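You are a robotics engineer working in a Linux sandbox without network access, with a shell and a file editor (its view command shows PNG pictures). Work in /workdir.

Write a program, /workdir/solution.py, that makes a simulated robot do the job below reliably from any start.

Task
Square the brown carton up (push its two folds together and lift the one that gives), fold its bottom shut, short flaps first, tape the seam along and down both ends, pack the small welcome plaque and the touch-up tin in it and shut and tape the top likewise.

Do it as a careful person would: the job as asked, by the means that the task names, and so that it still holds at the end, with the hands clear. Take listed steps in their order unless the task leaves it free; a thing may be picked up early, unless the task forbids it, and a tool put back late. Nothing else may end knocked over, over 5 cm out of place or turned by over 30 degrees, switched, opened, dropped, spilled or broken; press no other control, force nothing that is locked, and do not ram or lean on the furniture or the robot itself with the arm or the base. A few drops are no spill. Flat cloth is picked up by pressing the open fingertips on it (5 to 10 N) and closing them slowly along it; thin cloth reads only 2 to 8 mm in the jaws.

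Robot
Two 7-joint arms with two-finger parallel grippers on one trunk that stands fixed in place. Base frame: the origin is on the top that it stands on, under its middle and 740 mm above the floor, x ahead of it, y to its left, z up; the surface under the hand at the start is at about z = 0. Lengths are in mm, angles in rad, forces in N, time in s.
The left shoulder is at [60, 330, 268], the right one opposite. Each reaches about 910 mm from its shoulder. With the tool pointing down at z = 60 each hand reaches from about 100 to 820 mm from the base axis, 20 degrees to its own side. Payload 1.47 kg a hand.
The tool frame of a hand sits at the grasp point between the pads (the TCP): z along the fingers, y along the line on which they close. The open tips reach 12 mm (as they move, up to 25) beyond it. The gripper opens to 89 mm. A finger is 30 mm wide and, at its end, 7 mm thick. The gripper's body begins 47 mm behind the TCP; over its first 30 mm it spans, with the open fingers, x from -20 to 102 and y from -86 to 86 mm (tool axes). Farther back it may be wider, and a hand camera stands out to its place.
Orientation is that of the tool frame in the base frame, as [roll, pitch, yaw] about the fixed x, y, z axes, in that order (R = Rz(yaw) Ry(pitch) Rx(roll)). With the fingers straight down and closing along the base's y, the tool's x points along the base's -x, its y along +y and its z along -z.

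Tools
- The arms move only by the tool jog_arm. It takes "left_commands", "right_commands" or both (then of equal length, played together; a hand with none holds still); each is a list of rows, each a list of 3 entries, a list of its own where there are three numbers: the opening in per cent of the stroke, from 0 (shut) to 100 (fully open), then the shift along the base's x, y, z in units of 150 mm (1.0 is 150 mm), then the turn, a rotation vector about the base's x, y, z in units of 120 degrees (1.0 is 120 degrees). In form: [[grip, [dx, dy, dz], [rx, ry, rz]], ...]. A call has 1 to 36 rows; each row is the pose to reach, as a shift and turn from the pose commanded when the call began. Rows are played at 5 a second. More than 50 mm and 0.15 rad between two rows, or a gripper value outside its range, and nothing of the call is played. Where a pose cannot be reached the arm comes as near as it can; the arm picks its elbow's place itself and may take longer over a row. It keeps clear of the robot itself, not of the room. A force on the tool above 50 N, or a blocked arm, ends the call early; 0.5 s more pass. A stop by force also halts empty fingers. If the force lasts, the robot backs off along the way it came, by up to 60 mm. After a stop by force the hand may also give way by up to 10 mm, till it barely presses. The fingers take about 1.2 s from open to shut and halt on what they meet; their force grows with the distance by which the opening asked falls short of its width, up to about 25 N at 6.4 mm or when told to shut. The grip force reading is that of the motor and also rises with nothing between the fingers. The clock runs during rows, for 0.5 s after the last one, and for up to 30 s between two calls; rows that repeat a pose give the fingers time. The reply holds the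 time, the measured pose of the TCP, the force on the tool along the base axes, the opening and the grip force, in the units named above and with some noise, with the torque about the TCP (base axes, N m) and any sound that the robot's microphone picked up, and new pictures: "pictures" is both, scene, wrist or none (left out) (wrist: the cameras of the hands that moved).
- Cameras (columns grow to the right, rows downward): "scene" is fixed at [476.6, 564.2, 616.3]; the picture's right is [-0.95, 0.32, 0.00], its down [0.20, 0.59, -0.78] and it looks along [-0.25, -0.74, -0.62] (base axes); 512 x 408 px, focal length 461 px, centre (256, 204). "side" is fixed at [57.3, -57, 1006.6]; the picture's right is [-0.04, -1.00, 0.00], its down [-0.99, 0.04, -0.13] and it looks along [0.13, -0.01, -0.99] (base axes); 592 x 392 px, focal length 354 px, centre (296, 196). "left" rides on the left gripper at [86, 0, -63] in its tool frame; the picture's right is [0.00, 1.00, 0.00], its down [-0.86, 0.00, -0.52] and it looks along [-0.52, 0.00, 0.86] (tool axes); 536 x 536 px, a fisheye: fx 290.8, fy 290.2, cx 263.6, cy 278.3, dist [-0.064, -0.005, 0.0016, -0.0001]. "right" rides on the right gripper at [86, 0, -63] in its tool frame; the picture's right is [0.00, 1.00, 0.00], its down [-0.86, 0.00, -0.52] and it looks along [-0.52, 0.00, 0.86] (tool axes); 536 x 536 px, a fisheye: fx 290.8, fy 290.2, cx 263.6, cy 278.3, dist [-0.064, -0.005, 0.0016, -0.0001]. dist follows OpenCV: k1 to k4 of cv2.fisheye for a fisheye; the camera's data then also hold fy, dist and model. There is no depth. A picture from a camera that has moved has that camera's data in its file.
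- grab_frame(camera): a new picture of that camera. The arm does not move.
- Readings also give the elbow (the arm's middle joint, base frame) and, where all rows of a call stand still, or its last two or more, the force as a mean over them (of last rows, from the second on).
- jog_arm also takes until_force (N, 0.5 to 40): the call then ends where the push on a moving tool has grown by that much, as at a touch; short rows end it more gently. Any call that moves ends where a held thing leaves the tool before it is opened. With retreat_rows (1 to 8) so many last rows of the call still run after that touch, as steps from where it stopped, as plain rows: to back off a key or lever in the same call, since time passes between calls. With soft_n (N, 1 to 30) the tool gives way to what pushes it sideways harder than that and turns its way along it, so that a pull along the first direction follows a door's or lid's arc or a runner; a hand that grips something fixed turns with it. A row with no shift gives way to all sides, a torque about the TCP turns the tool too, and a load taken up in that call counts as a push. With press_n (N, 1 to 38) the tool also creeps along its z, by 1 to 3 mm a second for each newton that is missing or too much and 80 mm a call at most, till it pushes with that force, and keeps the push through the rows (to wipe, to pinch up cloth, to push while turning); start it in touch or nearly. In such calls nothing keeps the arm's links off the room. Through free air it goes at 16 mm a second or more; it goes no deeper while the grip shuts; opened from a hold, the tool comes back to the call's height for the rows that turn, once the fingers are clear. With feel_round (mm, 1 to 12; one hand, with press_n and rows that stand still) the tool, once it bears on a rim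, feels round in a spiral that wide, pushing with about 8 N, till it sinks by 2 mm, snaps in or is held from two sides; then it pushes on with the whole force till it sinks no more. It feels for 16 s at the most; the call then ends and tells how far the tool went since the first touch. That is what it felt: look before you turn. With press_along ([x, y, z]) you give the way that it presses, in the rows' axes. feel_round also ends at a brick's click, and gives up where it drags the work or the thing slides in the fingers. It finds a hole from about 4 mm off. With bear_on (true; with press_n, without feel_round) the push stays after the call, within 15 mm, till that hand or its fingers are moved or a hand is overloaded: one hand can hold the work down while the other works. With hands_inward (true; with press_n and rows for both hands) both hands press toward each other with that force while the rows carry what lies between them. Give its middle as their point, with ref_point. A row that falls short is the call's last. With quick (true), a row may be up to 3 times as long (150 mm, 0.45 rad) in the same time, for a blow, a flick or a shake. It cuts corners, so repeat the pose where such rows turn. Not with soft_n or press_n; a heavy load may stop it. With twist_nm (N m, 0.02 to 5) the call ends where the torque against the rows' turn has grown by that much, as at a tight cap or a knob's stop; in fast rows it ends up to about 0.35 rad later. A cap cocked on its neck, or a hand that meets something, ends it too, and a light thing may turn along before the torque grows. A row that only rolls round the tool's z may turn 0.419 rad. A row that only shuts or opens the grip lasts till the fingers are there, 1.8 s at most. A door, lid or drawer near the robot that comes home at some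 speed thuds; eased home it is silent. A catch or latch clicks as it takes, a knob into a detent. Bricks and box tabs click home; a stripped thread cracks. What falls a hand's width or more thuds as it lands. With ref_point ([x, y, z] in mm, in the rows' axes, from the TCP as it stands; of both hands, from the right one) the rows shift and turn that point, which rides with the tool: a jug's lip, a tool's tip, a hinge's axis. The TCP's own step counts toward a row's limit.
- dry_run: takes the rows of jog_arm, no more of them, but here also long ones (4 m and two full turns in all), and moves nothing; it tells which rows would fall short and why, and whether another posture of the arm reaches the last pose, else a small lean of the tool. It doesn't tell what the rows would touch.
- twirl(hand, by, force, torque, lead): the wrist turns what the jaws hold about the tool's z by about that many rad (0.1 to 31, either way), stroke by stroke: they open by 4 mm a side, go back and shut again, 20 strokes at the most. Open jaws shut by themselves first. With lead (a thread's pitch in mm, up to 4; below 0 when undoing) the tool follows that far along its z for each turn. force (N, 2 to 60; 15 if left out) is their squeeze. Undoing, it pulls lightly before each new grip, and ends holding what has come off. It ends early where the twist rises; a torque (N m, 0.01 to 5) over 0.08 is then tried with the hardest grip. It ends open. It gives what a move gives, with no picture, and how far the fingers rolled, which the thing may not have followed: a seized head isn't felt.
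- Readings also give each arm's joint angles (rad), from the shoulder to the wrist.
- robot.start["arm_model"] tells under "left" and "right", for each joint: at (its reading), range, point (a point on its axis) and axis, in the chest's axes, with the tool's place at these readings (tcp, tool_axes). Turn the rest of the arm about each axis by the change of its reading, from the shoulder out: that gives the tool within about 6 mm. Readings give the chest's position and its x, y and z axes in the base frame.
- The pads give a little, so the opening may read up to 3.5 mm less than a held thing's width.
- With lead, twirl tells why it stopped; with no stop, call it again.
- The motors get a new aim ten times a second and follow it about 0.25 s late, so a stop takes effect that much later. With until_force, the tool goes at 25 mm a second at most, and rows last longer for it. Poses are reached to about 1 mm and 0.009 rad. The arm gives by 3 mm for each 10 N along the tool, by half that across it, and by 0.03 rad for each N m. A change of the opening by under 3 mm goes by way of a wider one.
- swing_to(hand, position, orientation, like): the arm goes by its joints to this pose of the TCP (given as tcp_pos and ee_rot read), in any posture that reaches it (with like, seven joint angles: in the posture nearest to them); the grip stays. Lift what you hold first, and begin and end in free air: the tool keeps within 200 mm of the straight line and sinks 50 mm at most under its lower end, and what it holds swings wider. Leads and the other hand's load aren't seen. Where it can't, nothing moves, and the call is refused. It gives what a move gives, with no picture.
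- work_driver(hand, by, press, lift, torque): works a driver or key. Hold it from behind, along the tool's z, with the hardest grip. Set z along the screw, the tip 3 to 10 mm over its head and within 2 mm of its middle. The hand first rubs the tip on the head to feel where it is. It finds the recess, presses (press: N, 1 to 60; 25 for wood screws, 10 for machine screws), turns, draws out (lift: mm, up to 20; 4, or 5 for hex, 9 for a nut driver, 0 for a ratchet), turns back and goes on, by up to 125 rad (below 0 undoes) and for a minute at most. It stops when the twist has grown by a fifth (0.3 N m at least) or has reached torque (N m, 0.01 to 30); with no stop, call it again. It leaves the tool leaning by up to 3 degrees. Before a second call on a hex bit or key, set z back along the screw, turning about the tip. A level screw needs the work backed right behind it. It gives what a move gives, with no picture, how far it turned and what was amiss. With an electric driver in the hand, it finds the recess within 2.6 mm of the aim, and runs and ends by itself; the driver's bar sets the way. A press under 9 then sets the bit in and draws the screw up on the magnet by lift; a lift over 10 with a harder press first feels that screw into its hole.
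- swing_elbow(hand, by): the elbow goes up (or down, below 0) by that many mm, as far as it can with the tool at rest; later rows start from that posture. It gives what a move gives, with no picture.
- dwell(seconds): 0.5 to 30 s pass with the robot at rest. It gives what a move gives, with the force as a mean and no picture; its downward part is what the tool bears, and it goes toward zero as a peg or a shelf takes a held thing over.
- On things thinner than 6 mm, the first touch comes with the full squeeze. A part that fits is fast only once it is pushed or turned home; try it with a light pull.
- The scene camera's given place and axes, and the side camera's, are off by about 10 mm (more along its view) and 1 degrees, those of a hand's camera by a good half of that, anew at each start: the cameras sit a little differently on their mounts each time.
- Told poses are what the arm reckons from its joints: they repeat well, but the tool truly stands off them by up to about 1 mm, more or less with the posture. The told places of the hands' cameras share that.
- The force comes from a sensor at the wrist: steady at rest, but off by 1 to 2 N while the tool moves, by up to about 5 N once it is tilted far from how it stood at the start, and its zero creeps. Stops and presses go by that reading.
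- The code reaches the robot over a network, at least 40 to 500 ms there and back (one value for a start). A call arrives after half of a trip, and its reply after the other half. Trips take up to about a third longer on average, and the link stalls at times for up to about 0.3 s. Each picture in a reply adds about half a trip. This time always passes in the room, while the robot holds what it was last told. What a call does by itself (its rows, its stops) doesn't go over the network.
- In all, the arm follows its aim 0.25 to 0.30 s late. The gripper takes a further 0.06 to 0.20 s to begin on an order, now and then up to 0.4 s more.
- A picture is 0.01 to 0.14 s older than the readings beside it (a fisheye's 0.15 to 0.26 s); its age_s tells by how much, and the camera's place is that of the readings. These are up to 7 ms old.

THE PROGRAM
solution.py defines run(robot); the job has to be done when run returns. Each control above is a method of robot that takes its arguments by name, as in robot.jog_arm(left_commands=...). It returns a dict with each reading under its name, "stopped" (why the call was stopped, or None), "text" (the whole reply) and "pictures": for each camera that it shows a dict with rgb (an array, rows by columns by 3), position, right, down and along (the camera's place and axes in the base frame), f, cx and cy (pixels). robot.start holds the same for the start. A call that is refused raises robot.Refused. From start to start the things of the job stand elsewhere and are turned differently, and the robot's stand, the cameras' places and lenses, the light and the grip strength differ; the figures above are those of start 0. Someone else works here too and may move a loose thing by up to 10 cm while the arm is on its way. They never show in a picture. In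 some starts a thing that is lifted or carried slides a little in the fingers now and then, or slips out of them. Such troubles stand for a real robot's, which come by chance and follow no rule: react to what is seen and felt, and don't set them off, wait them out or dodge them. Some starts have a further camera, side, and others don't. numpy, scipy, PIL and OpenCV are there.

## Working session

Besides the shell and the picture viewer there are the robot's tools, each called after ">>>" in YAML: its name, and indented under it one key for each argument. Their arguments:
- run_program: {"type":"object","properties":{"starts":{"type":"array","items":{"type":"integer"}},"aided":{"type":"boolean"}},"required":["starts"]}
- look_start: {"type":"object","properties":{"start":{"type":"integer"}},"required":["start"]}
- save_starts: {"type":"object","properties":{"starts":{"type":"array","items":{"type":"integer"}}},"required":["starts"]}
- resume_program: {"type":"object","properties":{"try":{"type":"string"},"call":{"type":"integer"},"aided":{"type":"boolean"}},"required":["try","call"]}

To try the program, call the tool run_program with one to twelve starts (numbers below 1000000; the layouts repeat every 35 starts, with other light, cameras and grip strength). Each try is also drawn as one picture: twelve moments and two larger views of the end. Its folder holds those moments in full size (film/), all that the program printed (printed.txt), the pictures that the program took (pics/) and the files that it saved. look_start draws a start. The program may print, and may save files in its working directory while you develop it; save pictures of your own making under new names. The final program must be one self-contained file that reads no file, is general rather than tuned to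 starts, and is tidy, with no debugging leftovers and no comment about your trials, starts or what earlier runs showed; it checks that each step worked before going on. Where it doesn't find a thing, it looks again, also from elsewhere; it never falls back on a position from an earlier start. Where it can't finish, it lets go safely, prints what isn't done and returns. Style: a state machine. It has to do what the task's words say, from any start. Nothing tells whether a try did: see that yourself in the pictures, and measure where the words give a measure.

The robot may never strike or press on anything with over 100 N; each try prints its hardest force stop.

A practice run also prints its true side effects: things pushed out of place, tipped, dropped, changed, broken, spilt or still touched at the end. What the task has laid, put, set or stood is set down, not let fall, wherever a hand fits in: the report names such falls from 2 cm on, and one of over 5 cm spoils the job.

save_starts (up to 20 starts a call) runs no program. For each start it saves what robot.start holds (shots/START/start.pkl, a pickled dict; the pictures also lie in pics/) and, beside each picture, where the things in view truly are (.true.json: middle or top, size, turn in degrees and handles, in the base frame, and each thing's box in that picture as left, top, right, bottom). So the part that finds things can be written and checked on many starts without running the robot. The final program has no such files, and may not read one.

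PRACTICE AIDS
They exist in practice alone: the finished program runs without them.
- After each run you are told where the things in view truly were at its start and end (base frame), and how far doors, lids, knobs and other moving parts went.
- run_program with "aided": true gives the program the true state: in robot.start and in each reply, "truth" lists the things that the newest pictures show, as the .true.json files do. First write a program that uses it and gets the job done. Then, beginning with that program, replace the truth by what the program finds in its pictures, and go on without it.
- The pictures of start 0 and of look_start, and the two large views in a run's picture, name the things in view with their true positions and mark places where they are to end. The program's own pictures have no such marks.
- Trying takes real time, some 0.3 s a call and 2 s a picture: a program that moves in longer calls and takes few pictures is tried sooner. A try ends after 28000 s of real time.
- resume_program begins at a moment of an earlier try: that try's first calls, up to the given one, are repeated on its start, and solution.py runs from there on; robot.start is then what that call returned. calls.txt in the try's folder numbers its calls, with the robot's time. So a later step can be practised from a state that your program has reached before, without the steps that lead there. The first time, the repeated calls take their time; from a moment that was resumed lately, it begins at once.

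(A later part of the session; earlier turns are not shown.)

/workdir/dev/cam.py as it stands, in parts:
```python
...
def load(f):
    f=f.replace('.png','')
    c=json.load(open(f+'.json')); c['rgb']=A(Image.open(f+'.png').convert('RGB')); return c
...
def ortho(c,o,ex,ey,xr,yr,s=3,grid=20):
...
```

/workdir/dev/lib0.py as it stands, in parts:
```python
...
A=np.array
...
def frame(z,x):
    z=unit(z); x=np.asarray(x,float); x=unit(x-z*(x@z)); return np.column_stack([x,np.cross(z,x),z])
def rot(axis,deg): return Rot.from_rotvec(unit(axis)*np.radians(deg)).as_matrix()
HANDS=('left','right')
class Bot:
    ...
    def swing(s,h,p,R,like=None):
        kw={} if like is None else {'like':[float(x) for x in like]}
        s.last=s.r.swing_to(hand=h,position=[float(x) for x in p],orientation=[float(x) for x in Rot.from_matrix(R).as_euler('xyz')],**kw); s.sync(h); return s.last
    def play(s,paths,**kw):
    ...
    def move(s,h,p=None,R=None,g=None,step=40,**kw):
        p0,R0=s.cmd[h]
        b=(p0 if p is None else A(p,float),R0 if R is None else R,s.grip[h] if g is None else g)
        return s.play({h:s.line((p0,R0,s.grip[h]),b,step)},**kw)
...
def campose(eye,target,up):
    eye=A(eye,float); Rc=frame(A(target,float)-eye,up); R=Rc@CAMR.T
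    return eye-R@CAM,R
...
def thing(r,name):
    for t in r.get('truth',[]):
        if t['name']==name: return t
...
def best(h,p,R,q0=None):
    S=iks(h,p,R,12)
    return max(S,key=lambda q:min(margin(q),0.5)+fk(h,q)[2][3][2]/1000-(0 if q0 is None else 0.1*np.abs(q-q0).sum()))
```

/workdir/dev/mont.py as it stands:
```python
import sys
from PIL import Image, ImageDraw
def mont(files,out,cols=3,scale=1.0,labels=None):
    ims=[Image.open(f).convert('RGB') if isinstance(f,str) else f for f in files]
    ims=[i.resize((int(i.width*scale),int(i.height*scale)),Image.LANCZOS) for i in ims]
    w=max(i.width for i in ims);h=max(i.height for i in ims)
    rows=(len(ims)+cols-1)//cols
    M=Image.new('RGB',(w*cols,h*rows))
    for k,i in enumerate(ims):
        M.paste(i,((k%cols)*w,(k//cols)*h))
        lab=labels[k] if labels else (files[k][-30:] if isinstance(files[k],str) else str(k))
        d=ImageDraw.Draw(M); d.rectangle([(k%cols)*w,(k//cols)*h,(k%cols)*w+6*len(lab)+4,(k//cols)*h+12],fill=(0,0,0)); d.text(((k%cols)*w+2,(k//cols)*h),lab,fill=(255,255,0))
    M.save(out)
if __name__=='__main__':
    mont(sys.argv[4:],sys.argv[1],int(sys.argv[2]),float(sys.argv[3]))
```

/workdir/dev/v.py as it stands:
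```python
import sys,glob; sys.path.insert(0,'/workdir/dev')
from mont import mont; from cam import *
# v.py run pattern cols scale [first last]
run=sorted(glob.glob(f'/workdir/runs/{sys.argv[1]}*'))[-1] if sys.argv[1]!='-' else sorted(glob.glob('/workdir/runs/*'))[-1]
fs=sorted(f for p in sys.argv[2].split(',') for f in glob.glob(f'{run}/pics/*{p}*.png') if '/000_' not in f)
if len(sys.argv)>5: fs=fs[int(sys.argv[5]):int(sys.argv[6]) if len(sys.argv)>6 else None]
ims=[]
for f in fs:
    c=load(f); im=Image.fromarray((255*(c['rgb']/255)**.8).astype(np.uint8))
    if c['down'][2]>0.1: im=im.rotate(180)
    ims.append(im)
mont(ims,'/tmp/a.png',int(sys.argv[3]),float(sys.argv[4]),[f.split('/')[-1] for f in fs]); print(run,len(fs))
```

View /tmp/a.png

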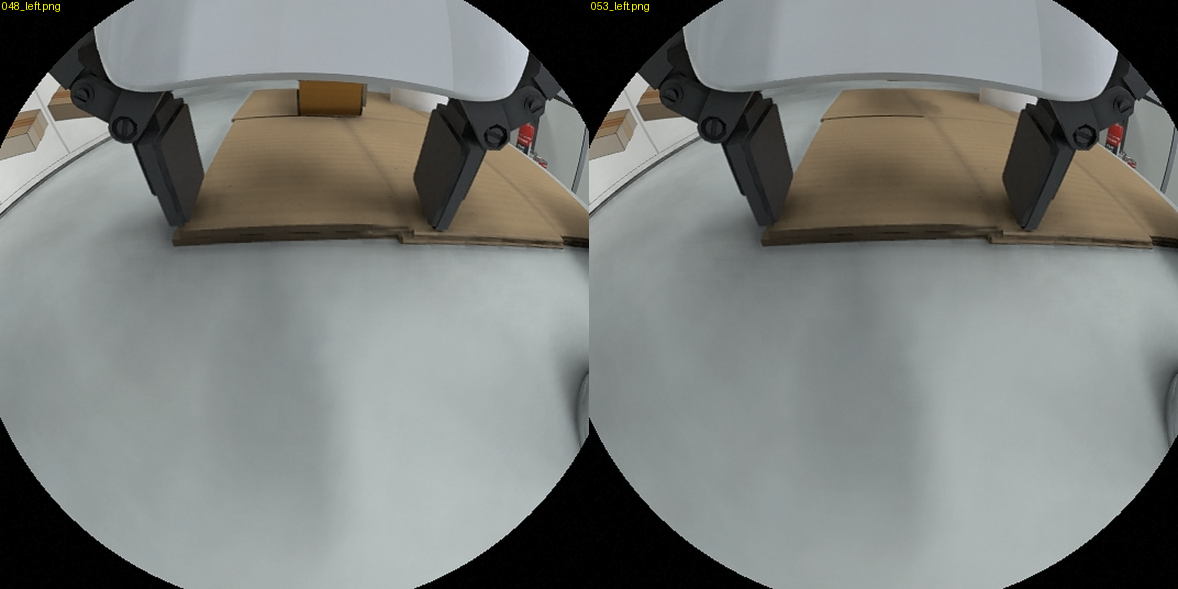

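```bash
cd /workdir; cat > /tmp/g.py <<'E'
import sys; sys.path.insert(0,'dev')
from cam import *; from mont import mont
ims=[];L=[]
for s in range(35):
    c=load(f'shots/{s}/pics/000_side'); c['rgb']=(255*(c['rgb']/255)**.7).astype(np.uint8)
    ims.append(ortho(c,[0,0,0],[0,-1,0],[1,0,0],(-700,800),(-250,750),0.24,200)); L.append(str(s))
mont(ims,'/tmp/a.png',5,1,L)
E
python3 /tmp/g.py; cat > /tmp/h.py <<'E'
import json,glob,numpy as np
for s in range(35):
    T={}
    for f in glob.glob(f'shots/{s}/pics/*.true.json'):
        for t in json.load(open(f))['things']: T[t['name']]=t
    if 'carton leaflet' not in T: continue
    t=T['carton leaflet']; a=np.radians(t['yaw']); e=np.array([np.cos(a),np.sin(a)]); n=np.array([-e[1],e[0]]); c=np.array(t['centre'][:2])
    print(s,(c-96*n-210*e).round(),(c-96*n+210*e).round(),end=' | ')
E
python3 /tmp/h.py
```

```text
0 [498.  19.] [ 410. -391.] | 1 [472.  62.] [ 450. -358.] | 2 [364.  20.] [ 407. -398.] | 3 [367. -52.] [ 410. -470.] | 4 [390.  36.] [ 441. -381.] | 5 [392. -12.] [ 392. -432.] | 6 [414.   4.] [ 465. -413.] | 7 [473. 145.] [ 459. -275.] | 8 [398. -45.] [ 464. -459.] | 9 [378.  27.] [ 436. -389.] | 10 [395.  48.] [ 409. -372.] | 11 [514.  -2.] [ 391. -404.] | 12 [392. -12.] [ 392. -432.] | 13 [395.  68.] [ 403. -352.] | 14 [371.  46.] [ 459. -364.] | 15 [413.  -2.] [ 333. -414.] | 17 [467. 119.] [ 496. -300.] | 18 [392. -12.] [ 392. -432.] | 19 [392.  38.] [ 392. -382.] | 20 [467.  67.] [ 401. -347.] | 21 [478.  47.] [ 427. -370.] | 22 [488. 167.] [ 451. -252.] | 23 [421.  60.] [ 421. -360.] | 24 [481.  79.] [ 351. -320.] | 25 [368. -67.] [ 448. -479.] | 26 [399.  77.] [ 522. -325.] | 28 [350.  51.] [ 423. -362.] | 29 [417.  21.] [ 439. -399.] | 30 [439.  17.] [ 439. -403.] | 31 [445. 165.] [ 525. -247.] | 32 [392.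 -12.] [ 392. -432.] | 33 [459. 130.] [ 343. -273.] | 34 [392. -12.] [ 392. -432.] | 
```

View /tmp/a.png

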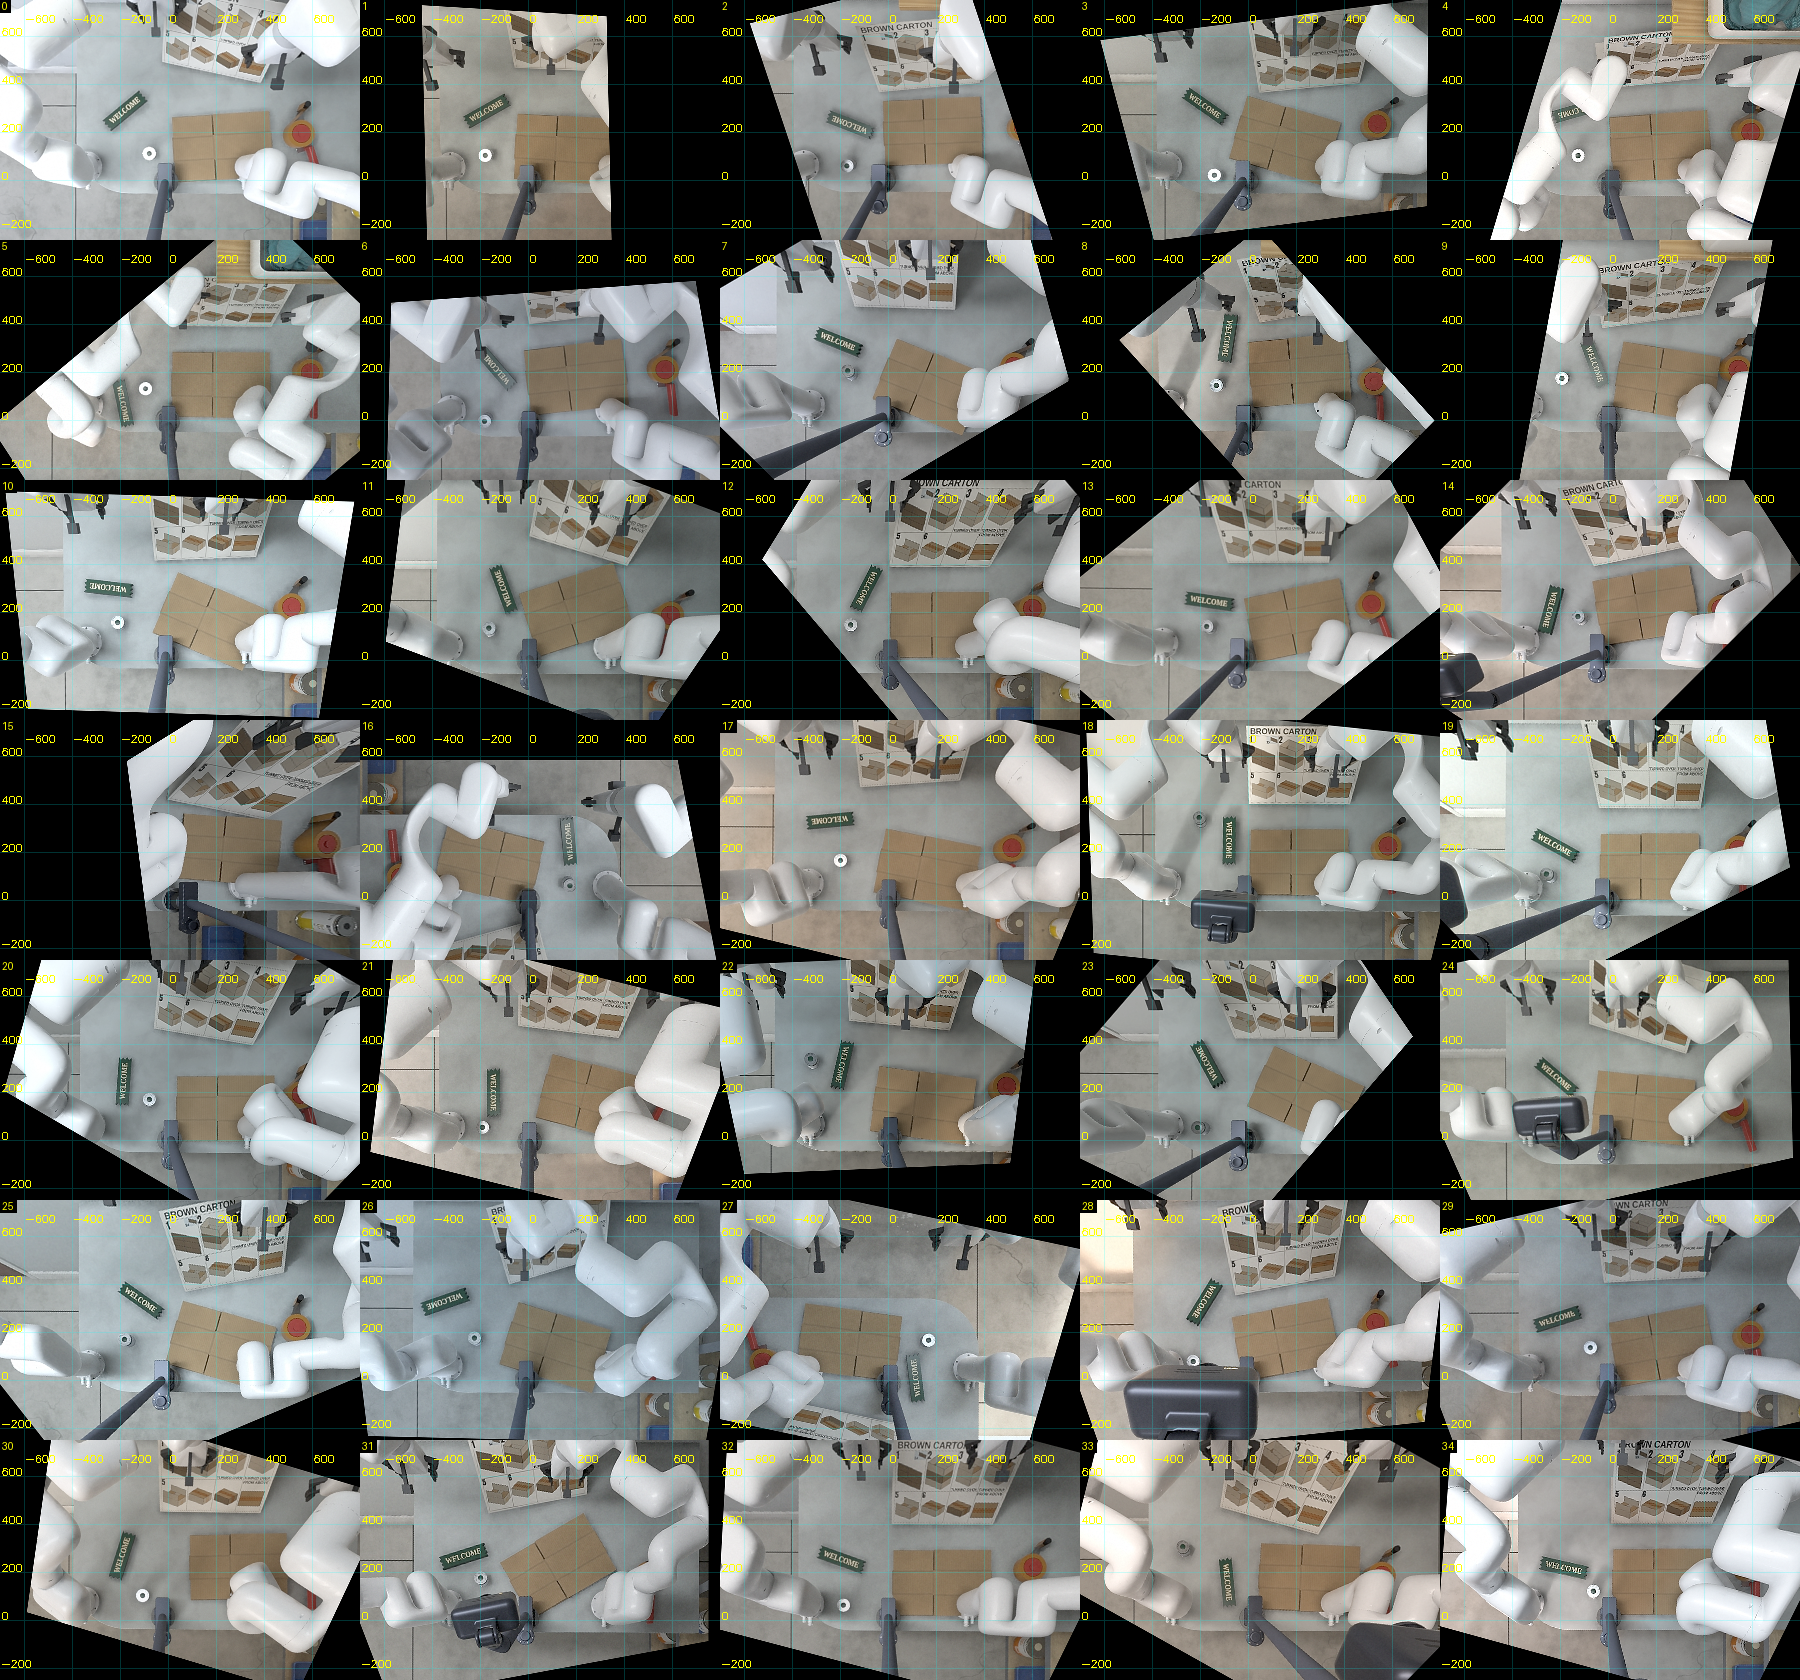

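```bash
cd /workdir; cat >> dev/lib0.py <<'E'
def ang(r):
    o={}
    for t in r.get('truth',[]):
        if 'now' in t: o[''.join(w[0] for w in t['name'].split()[2:])]=t['now']
    c=thing(r,'brown carton')
    return ' '.join(f'{k}={v:.0f}' for k,v in sorted(o.items(),key=lambda kv:kv[0][1:]))+(f" C{c['centre']} y{c['yaw']} t{c['tilt']}" if c else '')
def both(b,tag):
    r=b.last; print(tag,r['clock'],*[f"{h[0].upper()}{A(r[h+'_tcp_pos']).round()} F{A(r.get(h+'_mean force',r[h+'_force'])).round(1)}" for h in HANDS],ang(r))
E
cat > dev/e3.py <<'E'
def run(robot):
    b=Bot(robot); L,Rr=HANDS
    c=thing(b.last,'brown carton'); C=rot([0,0,1],c['yaw']+90); c0=A(c['centre'])*[1,1,0]
    D=frame([0,0,-1],[0,1,0])
    b.move(Rr,[330,-330,200]); b.move(Rr,R=frame([-.3,0,-1],[0,-1,0])); print(b.last['right_joint angles'])
    b.move(L,c0+C@[30,0,150],C@D); print(b.last['left_joint angles']); b.move(L,c0+C@[30,0,40]); b.move(L,c0+C@[30,0,15],step=4,until_force=5); both(b,'touch')
    b.move(L,b.cmd[L][0]-[0,0,3]); both(b,'press')
    z=b.cmd[L][0][2]
    b.move(L,[240,0,z],D,step=8); both(b,'drag')
    b.move(L,[240,0,60]);
    c=thing(b.last,'brown carton'); C=rot([0,0,1],c['yaw']+90); c0=A(c['centre'])*[1,1,0]
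    b.move(L,c0+C@[0,160,60],C@D,g=70); b.move(L,c0+C@[0,150,21]); b.move(L,c0+C@[0,137,21]);both(b,'block')
    R=C@frame([-.3,0.1,-1],[0,-1,0])
    b.move(Rr,c0+C@[8,-325,100],R,g=0); b.move(Rr,c0+C@[8,-325,31]); print(b.last['right_joint angles']); both(b,'R')
    b.move(Rr,c0+C@[8,-295,31],step=2,until_force=6); both(b,'touch')
    p0=b.cmd[Rr][0]
    for a in range(10,91,10):
        b.play({Rr:[(p0+C@[0,1.5+170*(1-np.cos(np.radians(t))),170*np.sin(np.radians(t))-5],R,0) for t in (a-8,a-6,a-4,a-2,a)]}); both(b,f'a{a}')
    robot.grab_frame(camera='scene')
E
cat dev/lib0.py dev/kin.py dev/e3.py > solution.py
```

```text
(no output)
```

>>> run_program:
  starts: [22]
  aided: true

```text
start 22: the program ran to its end; ended at 46 s after 24 calls; force stops 0; side effects: none; picture: runs/008_start22/film.png
truly, at the start (base frame, mm): brown carton middle [150.0, -55.0, 2.0], turned -98.0 degrees; small welcome plaque middle [302.0, 194.0, 10.0], turned 167.0 degrees; brown carton inside top [106.0, -49.0, 89.0], turned -98.0 degrees; touch-up tin middle [314.0, 316.0, 23.0], turned 145.0 degrees; carton leaflet middle [565.0, -51.0, 133.0], turned -95.0 degrees; brown carton left top flap middle [244.0, -33.0, 9.0], turned to 0.0 degrees (shut 90.0, open 0.0); brown carton front top flap middle [243.0, -69.0, 2.0], turned to 0.0 degrees (shut 90.0, open 0.0); brown carton left wall middle [155.0, -21.0, 9.0], turned to 2.0 degrees (shut 90.0, open 0.0); brown carton back top flap middle [219.0, -237.0, 12.0], turned to 0.0 degrees (shut 90.0, open 0.0); brown carton right top flap middle [210.0, -271.0, 5.0], turned to -0.0 degrees (shut 90.0, open 0.0); brown carton left bottom flap middle [66.0, -8.0, 9.0], turned to 0.0 degrees (shut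 90.0, open 0.0); brown carton back wall middle [126.0, -223.0, 12.0], turned to 178.0 degrees (shut 90.0, open 0.0); brown carton front bottom flap middle [57.0, -42.0, 2.0], turned to 0.0 degrees (shut 90.0, open 0.0)
truly, at the end (base frame, mm): brown carton middle [203.0, -6.0, 2.0], turned -93.0 degrees; small welcome plaque middle [345.0, 134.0, 26.0], turned 167.0 degrees; brown carton inside top [158.0, -4.0, 89.0], turned -93.0 degrees; touch-up tin middle [314.0, 316.0, 23.0], turned 145.0 degrees; brown carton left wall middle [205.0, 29.0, 9.0], turned to 2.0 degrees (shut 90.0, open 0.0); brown carton left bottom flap middle [115.0, 34.0, 9.0], turned to 0.0 degrees (shut 90.0, open 0.0); brown carton left top flap middle [294.0, 24.0, 8.0], turned to 0.3 degrees (shut 90.0, open 0.0); brown carton front bottom flap middle [109.0, -1.0, 2.0], turned to 0.0 degrees (shut 90.0, open 0.0); brown carton front top flap middle [296.0, -12.0, 2.0], turned to 0.0 degrees (shut 90.0, open 0.0); brown carton back wall middle [193.0, -176.0, 12.0], turned to 178.0 degrees (shut 90.0, open 0.0); brown carton back bottom flap middle [99.0, -170.0, 12.0], turned to 0.0 degrees (shut 90.0, open 0.0); brown carton back top flap middle [287.0, -181.0, 12.0], turned to 0.0 degrees (shut 90.0, open 0.0); carton leaflet middle [565.0, -51.0, 133.0], turned -95.0 degrees
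truly, parts that move: brown carton left top flap turns from 90 (shut) to 0 (open) degrees: 0 at the start, 0 to 0.3 on the way, 0.3 at the end; brown carton front top flap turns from 90 (shut) to 0 (open) degrees: 0 at the start, 0 to 0 on the way, 0 at the end; brown carton left wall turns from 90 (shut) to 0 (open) degrees: 2 at the start, 2 to 2 on the way, 2 at the end; brown carton back top flap turns from 90 (shut) to 0 (open) degrees: 0 at the start, 0 to 0 on the way, 0 at the end; brown carton right top flap turns from 90 (shut) to 0 (open) degrees: -0 at the start, -0 to -0 on the way, -0 at the end; brown carton left bottom flap turns from 90 (shut) to 0 (open) degrees: 0 at the start, 0 to 0 on the way, 0 at the end; brown carton back wall turns from 90 (shut) to 0 (open) degrees: 178 at the start, 178 to 178 on the way, 178 at the end; brown carton front bottom flap turns from 90 (shut) to 0 (open) degrees: 0 at the start, 0 to 0 on the way, 0 at the end
 fbf=0 bbf=0 ftf=0 ltf=0 btf=0 rtf=-0 lw=2 bw=178 C[150.0, -56.0, 2.0] y-98.0 t0
press 13.9 L[180. -59.  24.] F[-0.7  1.2  7. ] R[ 329. -329.  201.] F[ 0.2  0.  -0.1] lbf=0 fbf=0 bbf=0 ftf=0 ltf=0 btf=0 rtf=-0 lw=2 bw=178 C[150.0, -56.0, 2.0] y-98.0 t0
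drag 16.9 L[240.  -3.  24.] F[-2.4 -2.8  6.5] R[ 329. -329.  201.] F[0.2 0.  0.1] lbf=0 fbf=0 bbf=0 ftf=0 ltf=0 btf=0 rtf=-0 lw=2 bw=178 C[203.0, -7.0, 2.0] y-93.0 t0
block 23.1 L[209. 131.  21.] F[-0.2 -0.4 -0.4] R[ 329. -329.  201.] F[ 0.1  0.1 -0.1] lbf=0 fbf=0 bbf=0 ltf=0 ftf=0 rtf=-0 btf=0 lw=2 bw=178 C[203.0, -6.0, 2.0] y-93.0 t0
[1.962, -2.021, -0.831, 2.382, -0.99, 2.447, -3.056]
R 25.7 L[209. 130.  21.] F[-0.3 -0.6  0.4] R[ 320. -326.  194.] F[0.1 0.1 0.1] lbf=0 fbf=0 bbf=0 ltf=0 ftf=0 rtf=-0 btf=0 lw=2 bw=178 C[203.0, -6.0, 2.0] y-93.0 t0
touch 29.5 L[209. 130.  21.] F[-0.3 -0.4  0.3] R[ 321. -297.  194.] F[ 0.1  0.  -0.1] lbf=0 fbf=0 bbf=0 ltf=0 ftf=0 rtf=-0 btf=0 lw=2 bw=178 C[203.0, -6.0, 2.0] y-93.0 t0
a10 31.3 L[209. 130.  21.] F[-0.4 -0.3  0.4] R[ 321. -293.  219.] F[ 0.1  0.2 -0.2] lbf=0 fbf=0 bbf=0 ltf=0 ftf=0 rtf=-0 btf=0 lw=2 bw=178 C[203.0, -6.0, 2.0] y-93.0 t0
a20 33.1 L[209. 130.  21.] F[-0.3 -0.5  0.4] R[ 322. -285.  247.] F[ 0.1  0.1 -0.1] lbf=0 fbf=0 bbf=0 ltf=0 ftf=0 rtf=-0 btf=0 lw=2 bw=178 C[203.0, -6.0, 2.0] y-93.0 t0
a30 34.9 L[209. 130.  21.] F[-0.2 -0.1  0.5] R[ 322. -273.  274.] F[ 0.1  0.1 -0.2] lbf=0 fbf=0 bbf=0 ltf=0 ftf=0 rtf=-0 btf=0 lw=2 bw=178 C[203.0, -6.0, 2.0] y-93.0 t0
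a40 36.7 L[209. 130.  21.] F[-0.3  0.1  0.7] R[ 323. -256.  298.] F[ 0.1  0.  -0.2] lbf=0 fbf=0 bbf=0 ltf=0 ftf=0 btf=0 rtf=-0 lw=2 bw=178 C[203.0, -6.0, 2.0] y-93.0 t0
a50 38.4 L[209. 130.  21.] F[-0.1 -0.2  0.6] R[ 325. -235.  319.] F[ 0.2  0.  -0.3] lbf=0 fbf=0 bbf=0 ltf=0 ftf=0 btf=0 rtf=-0 lw=2 bw=178 C[203.0, -6.0, 2.0] y-93.0 t0
a60 40.2 L[209. 130.  21.] F[-0.3 -0.4  0.5] R[ 326. -210.  336.] F[ 0.1  0.1 -0.2] lbf=0 fbf=0 bbf=0 ltf=0 ftf=0 btf=0 rtf=-0 lw=2 bw=178 C[203.0, -6.0, 2.0] y-93.0 t0
a70 42.0 L[209. 130.  21.] F[-0.2  0.   0.6] R[ 328. -184.  349.] F[ 0.1  0.2 -0.3] lbf=0 fbf=0 bbf=0 ltf=0 ftf=0 btf=0 rtf=-0 lw=2 bw=178 C[203.0, -6.0, 2.0] y-93.0 t0
a80 43.8 L[209. 130.  21.] F[-0.1  0.   0.8] R[ 329. -155.  356.] F[ 0.2  0.1 -0.4] lbf=0 fbf=0 bbf=0 ltf=0 ftf=0 btf=0 rtf=-0 lw=2 bw=178 C[203.0, -6.0, 2.0] y-93.0 t0
a90 45.5 L[209. 130.  21.] F[-0.4 -0.2  0.9] R[ 330. -126.  359.] F[ 0.1  0.3 -0.3] lbf=0 fbf=0 bbf=0 ltf=0 ftf=0 btf=0 rtf=-0 lw=2 bw=178 C[203.0, -6.0, 2.0] y-93.0 t0
```

```bash
cd /workdir; cat > dev/e4.py <<'E'
def run(robot):
    b=Bot(robot); L,Rr=HANDS
    p,R=campose([300,230,380],[300,-200,380],[0,0,-1])
    b.swing(L,p,R,like=best(L,p,R,A(b.last['left_joint angles'])))
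    out=[]
    for x,g in (([-1,0,0],100),([0,1,0],100),([0,1,0],0),([1,0,0],0)):
        R=frame([0,0,-1],x); b.move(Rr,[300,-150,280],R,g=g); b.move(Rr); robot.grab_frame(camera='left'); print(b.last['right_joint angles'],b.last['right_tcp_pos'])
E
cat dev/lib0.py dev/kin.py dev/e4.py > solution.py
```

```text
(no output)
```

>>> run_program:
  starts: [0]

```text
start 0: the program ran to its end; ended at 22 s after 13 calls; force stops 0; side effects: none; picture: runs/009_start0/film.png
truly, at the start (base frame, mm): brown carton middle [138.0, -147.0, 2.0], turned -86.0 degrees; small welcome plaque middle [291.0, 172.0, 10.0], turned -50.0 degrees; brown carton inside top [93.0, -150.0, 89.0], turned -86.0 degrees; touch-up tin middle [112.0, 67.0, 23.0], turned 123.0 degrees; carton leaflet middle [548.0, -206.0, 133.0], turned -102.0 degrees; brown carton back top flap middle [242.0, -311.0, 12.0], turned to 0.0 degrees (shut 90.0, open 0.0); brown carton right top flap middle [241.0, -346.0, 5.0], turned to -0.0 degrees (shut 90.0, open 0.0); brown carton back wall middle [149.0, -317.0, 12.0], turned to 178.0 degrees (shut 90.0, open 0.0); brown carton front top flap middle [232.0, -141.0, 2.0], turned to 0.0 degrees (shut 90.0, open 0.0); brown carton left top flap middle [225.0, -106.0, 9.0], turned to 0.0 degrees (shut 90.0, open 0.0); red tape gun middle [161.0, -559.0, 29.0], turned 17.0 degrees; brown carton left wall middle [136.0, -112.0, 9.0], turned to 2.0 degrees (shut 90.0, open 0.0); brown carton back bottom flap middle [55.0, -323.0, 12.0], turned to 0.0 degrees (shut 90.0, open 0.0)
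truly, at the end (base frame, mm): brown carton middle [138.0, -147.0, 2.0], turned -86.0 degrees; small welcome plaque middle [291.0, 172.0, 10.0], turned -50.0 degrees; brown carton inside top [93.0, -150.0, 89.0], turned -86.0 degrees; touch-up tin middle [112.0, 67.0, 23.0], turned 123.0 degrees; brown carton left top flap middle [225.0, -106.0, 9.0], turned to 0.0 degrees (shut 90.0, open 0.0); brown carton front top flap middle [232.0, -141.0, 2.0], turned to 0.0 degrees (shut 90.0, open 0.0); carton leaflet middle [548.0, -206.0, 133.0], turned -102.0 degrees; brown carton back top flap middle [242.0, -311.0, 12.0], turned to 0.0 degrees (shut 90.0, open 0.0); brown carton left wall middle [136.0, -112.0, 9.0], turned to 2.0 degrees (shut 90.0, open 0.0); brown carton back wall middle [149.0, -317.0, 12.0], turned to 178.0 degrees (shut 90.0, open 0.0); brown carton left bottom flap middle [46.0, -118.0, 9.0], turned to 0.0 degrees (shut 90.0, open 0.0); brown carton front bottom flap middle [44.0, -153.0, 2.0], turned to 0.0 degrees (shut 90.0, open 0.0); brown carton back bottom flap middle [55.0, -323.0, 12.0], turned to 0.0 degrees (shut 90.0, open 0.0)
truly, parts that move: brown carton back top flap turns from 90 (shut) to 0 (open) degrees: 0 at the start, 0 to 0 on the way, 0 at the end; brown carton right top flap turns from 90 (shut) to 0 (open) degrees: -0 at the start, -0 to -0 on the way, -0 at the end; brown carton back wall turns from 90 (shut) to 0 (open) degrees: 178 at the start, 178 to 178 on the way, 178 at the end; brown carton front top flap turns from 90 (shut) to 0 (open) degrees: 0 at the start, 0 to 0 on the way, 0 at the end; brown carton left top flap turns from 90 (shut) to 0 (open) degrees: 0 at the start, 0 to 0 on the way, 0 at the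 end; brown carton left wall turns from 90 (shut) to 0 (open) degrees: 2 at the start, 2 to 2 on the way, 2 at the end; brown carton back bottom flap turns from 90 (shut) to 0 (open) degrees: 0 at the start, 0 to 0 on the way, 0 at the end; brown carton left bottom flap turns from 90 (shut) to 0 (open) degrees: 0 at the start, 0 to 0 on the way, 0 at the end
[1.372, -0.75, -0.543, 2.424, -0.365, 1.403, -2.122] [299.7, -150.7, 279.9]
[0.967, -0.639, -0.253, 2.436, -0.152, 1.335, -0.771] [300.1, -150.2, 280.0]
[0.967, -0.639, -0.253, 2.436, -0.154, 1.335, -0.771] [300.1, -150.3, 279.9]
[0.614, -0.614, 0.023, 2.438, 0.012, 1.321, 0.625] [300.2, -150.3, 280.1]
```

```bash
cd /workdir; cat > /tmp/g.py <<'E'
import sys,glob; sys.path.insert(0,'dev')
from cam import *; from mont import mont
ims=[];L=[]
for f in sorted(glob.glob(sorted(glob.glob('runs/*'))[-1]+'/pics/*left.png'))[1:]:
    c=load(f); c['rgb']=(255*(c['rgb']/255)**.7).astype(np.uint8)
    ims.append(ortho(c,[300,-150,280],[-1,0,0],[0,0,1],(-140,140),(-50,400),1.7,40)); L.append(f[-12:])
mont(ims,'/tmp/a.png',4,1,L)
E
python3 /tmp/g.py
```

```text
(no output)
```

View /tmp/a.png

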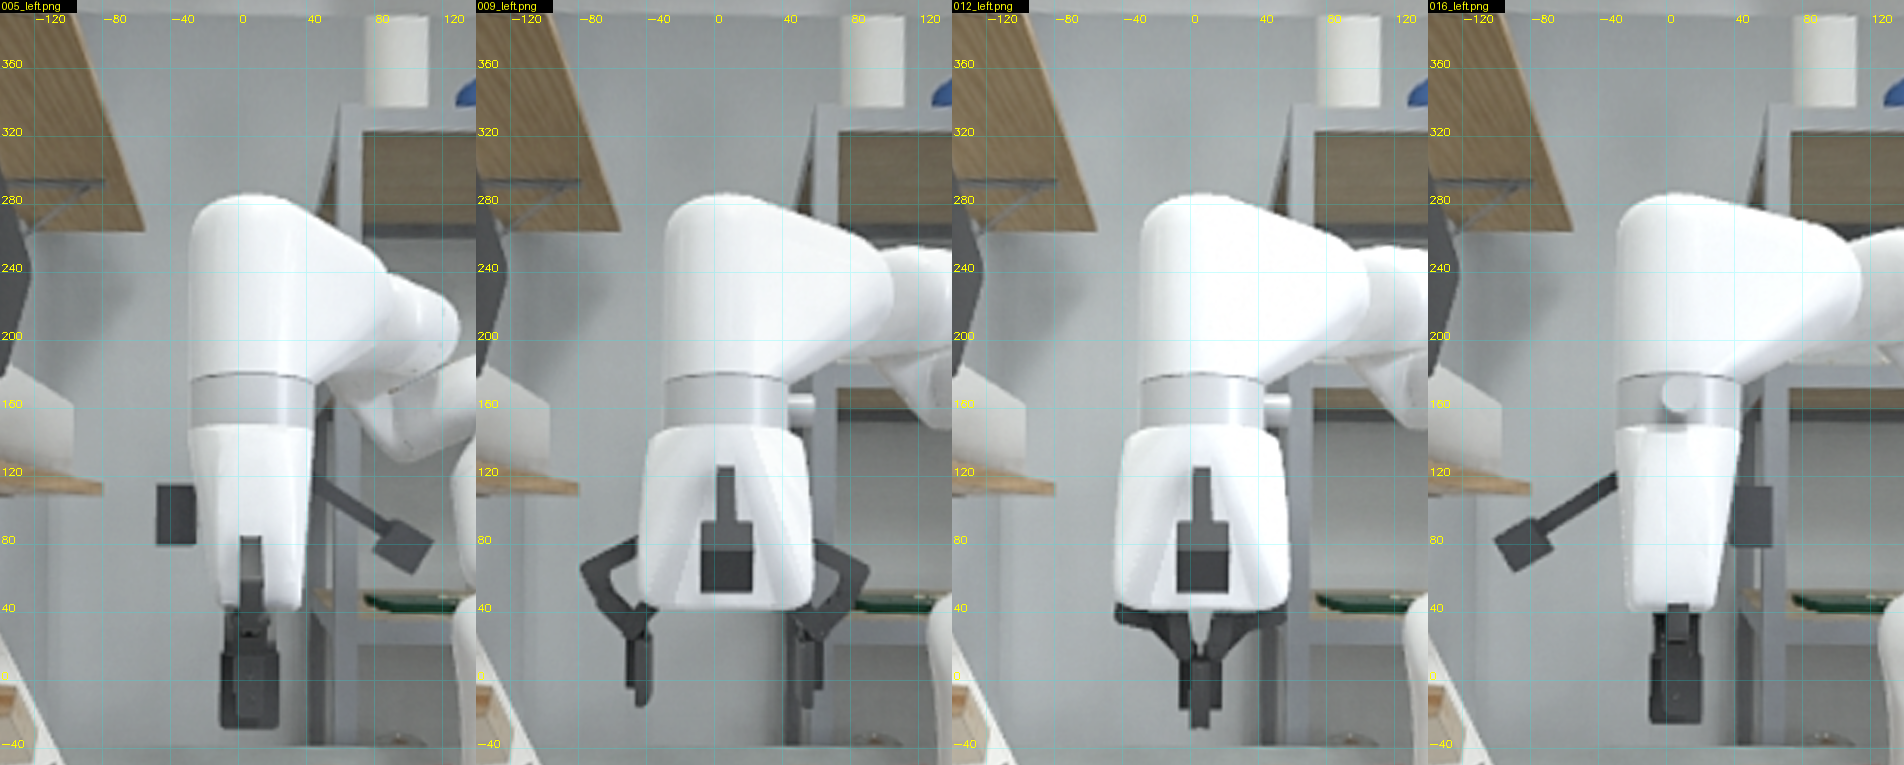

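```bash
cd /workdir; cat > dev/e4.py <<'E'
def run(robot):
    b=Bot(robot); L,Rr=HANDS
    b.move(Rr,[250,-520,200])
    for eye,t in (([100,150,600],[600,-200,500]),([150,-50,300],[600,-200,450]),([330,150,500],[-100,-300,450])):
        p,R=campose(eye,t,[0,0,1])
        try: b.swing(L,p,R)
        except robot.Refused as e: print(e); continue
        robot.grab_frame(camera='left')
E
cat dev/lib0.py dev/kin.py dev/e4.py > solution.py
```

```text
(no output)
```

>>> run_program:
  starts: [5]

```text
start 5: the program ran to its end; ended at 3 s after 4 calls; force stops 0; side effects: none; picture: runs/010_start5/film.png
truly, at the start (base frame, mm): brown carton middle [148.0, -137.0, 2.0], turned -90.0 degrees; small welcome plaque middle [69.0, 184.0, 10.0], turned -168.0 degrees; brown carton inside top [103.0, -137.0, 89.0], turned -90.0 degrees; touch-up tin middle [134.0, 91.0, 23.0], turned 104.0 degrees; carton leaflet middle [488.0, -222.0, 133.0], turned -90.0 degrees; brown carton back top flap middle [242.0, -307.0, 12.0], turned to 0.0 degrees (shut 90.0, open 0.0); brown carton left top flap middle [238.0, -102.0, 9.0], turned to 0.0 degrees (shut 90.0, open 0.0); brown carton front top flap middle [242.0, -137.0, 2.0], turned to 0.0 degrees (shut 90.0, open 0.0); red tape gun middle [168.0, -582.0, 29.0], turned 0.0 degrees; brown carton back wall middle [148.0, -307.0, 12.0], turned to 178.0 degrees (shut 90.0, open 0.0); brown carton left wall middle [148.0, -102.0, 9.0], turned to 2.0 degrees (shut 90.0, open 0.0)
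truly, at the end (base frame, mm): brown carton middle [148.0, -137.0, 2.0], turned -90.0 degrees; small welcome plaque middle [69.0, 184.0, 10.0], turned -168.0 degrees; brown carton inside top [103.0, -137.0, 89.0], turned -90.0 degrees; touch-up tin middle [134.0, 91.0, 23.0], turned 104.0 degrees; red tape gun middle [168.0, -582.0, 29.0], turned 0.0 degrees; brown carton right top flap middle [238.0, -342.0, 5.0], turned to -0.0 degrees (shut 90.0, open 0.0); brown carton right wall middle [148.0, -342.0, 5.0], turned to 2.0 degrees (shut 90.0, open 0.0); brown carton back top flap middle [242.0, -307.0, 12.0], turned to 0.0 degrees (shut 90.0, open 0.0); carton leaflet middle [488.0, -222.0, 133.0], turned -90.0 degrees; brown carton back wall middle [148.0, -307.0, 12.0], turned to 178.0 degrees (shut 90.0, open 0.0); brown carton right bottom flap middle [58.0, -342.0, 5.0], turned to -0.0 degrees (shut 90.0, open 0.0); brown carton back bottom flap middle [54.0, -307.0, 12.0], turned to 0.0 degrees (shut 90.0, open 0.0); brown carton left top flap middle [238.0, -102.0, 9.0], turned to 0.0 degrees (shut 90.0, open 0.0); brown carton front top flap middle [242.0, -137.0, 2.0], turned to 0.0 degrees (shut 90.0, open 0.0); brown carton left wall middle [148.0, -102.0, 9.0], turned to 2.0 degrees (shut 90.0, open 0.0)
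truly, parts that move: brown carton back top flap turns from 90 (shut) to 0 (open) degrees: 0 at the start, 0 to 0 on the way, 0 at the end; brown carton left top flap turns from 90 (shut) to 0 (open) degrees: 0 at the start, 0 to 0 on the way, 0 at the end; brown carton front top flap turns from 90 (shut) to 0 (open) degrees: 0 at the start, 0 to 0 on the way, 0 at the end; brown carton back wall turns from 90 (shut) to 0 (open) degrees: 178 at the start, 178 to 178 on the way, 178 at the end; brown carton left wall turns from 90 (shut) to 0 (open) degrees: 2 at the start, 2 to 2 on the way, 2 at the end; brown carton back bottom flap turns from 90 (shut) to 0 (open) degrees: 0 at the start, 0 to 0 on the way, 0 at the end; brown carton right top flap turns from 90 (shut) to 0 (open) degrees: -0 at the start, -0 to -0 on the way, -0 at the end; brown carton right wall turns from 90 (shut) to 0 (open) degrees: 2 at the start, 2 to 2 on the way, 2 at the end
it found no way there; nothing moved
it found no way there; nothing moved
it found no way there; nothing moved
```

```bash
cd /workdir; python3 dev/v.py - left 3 1.2; ls runs/010*/pics
```

```text
000_left.json
000_left.png
000_right.json
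000_right.png
000_scene.json
000_scene.png
000_side.json
000_side.pngTraceback (most recent call last):
  File "/workdir/dev/v.py", line 12, in <module>
    mont(ims,'/tmp/a.png',int(sys.argv[3]),float(sys.argv[4]),[f.split('/')[-1] for f in fs]); print(run,len(fs))
    ~~~~^^^^^^^^^^^^^^^^^^^^^^^^^^^^^^^^^^^^^^^^^^^^^^^^^^^^^^^^^^^^^^^^^^^^^^^^^^^^^^^^^^^^^
  File "/workdir/dev/mont.py", line 6, in mont
    w=max(i.width for i in ims);h=max(i.height for i in ims)
ValueError: max() iterable argument is empty
```

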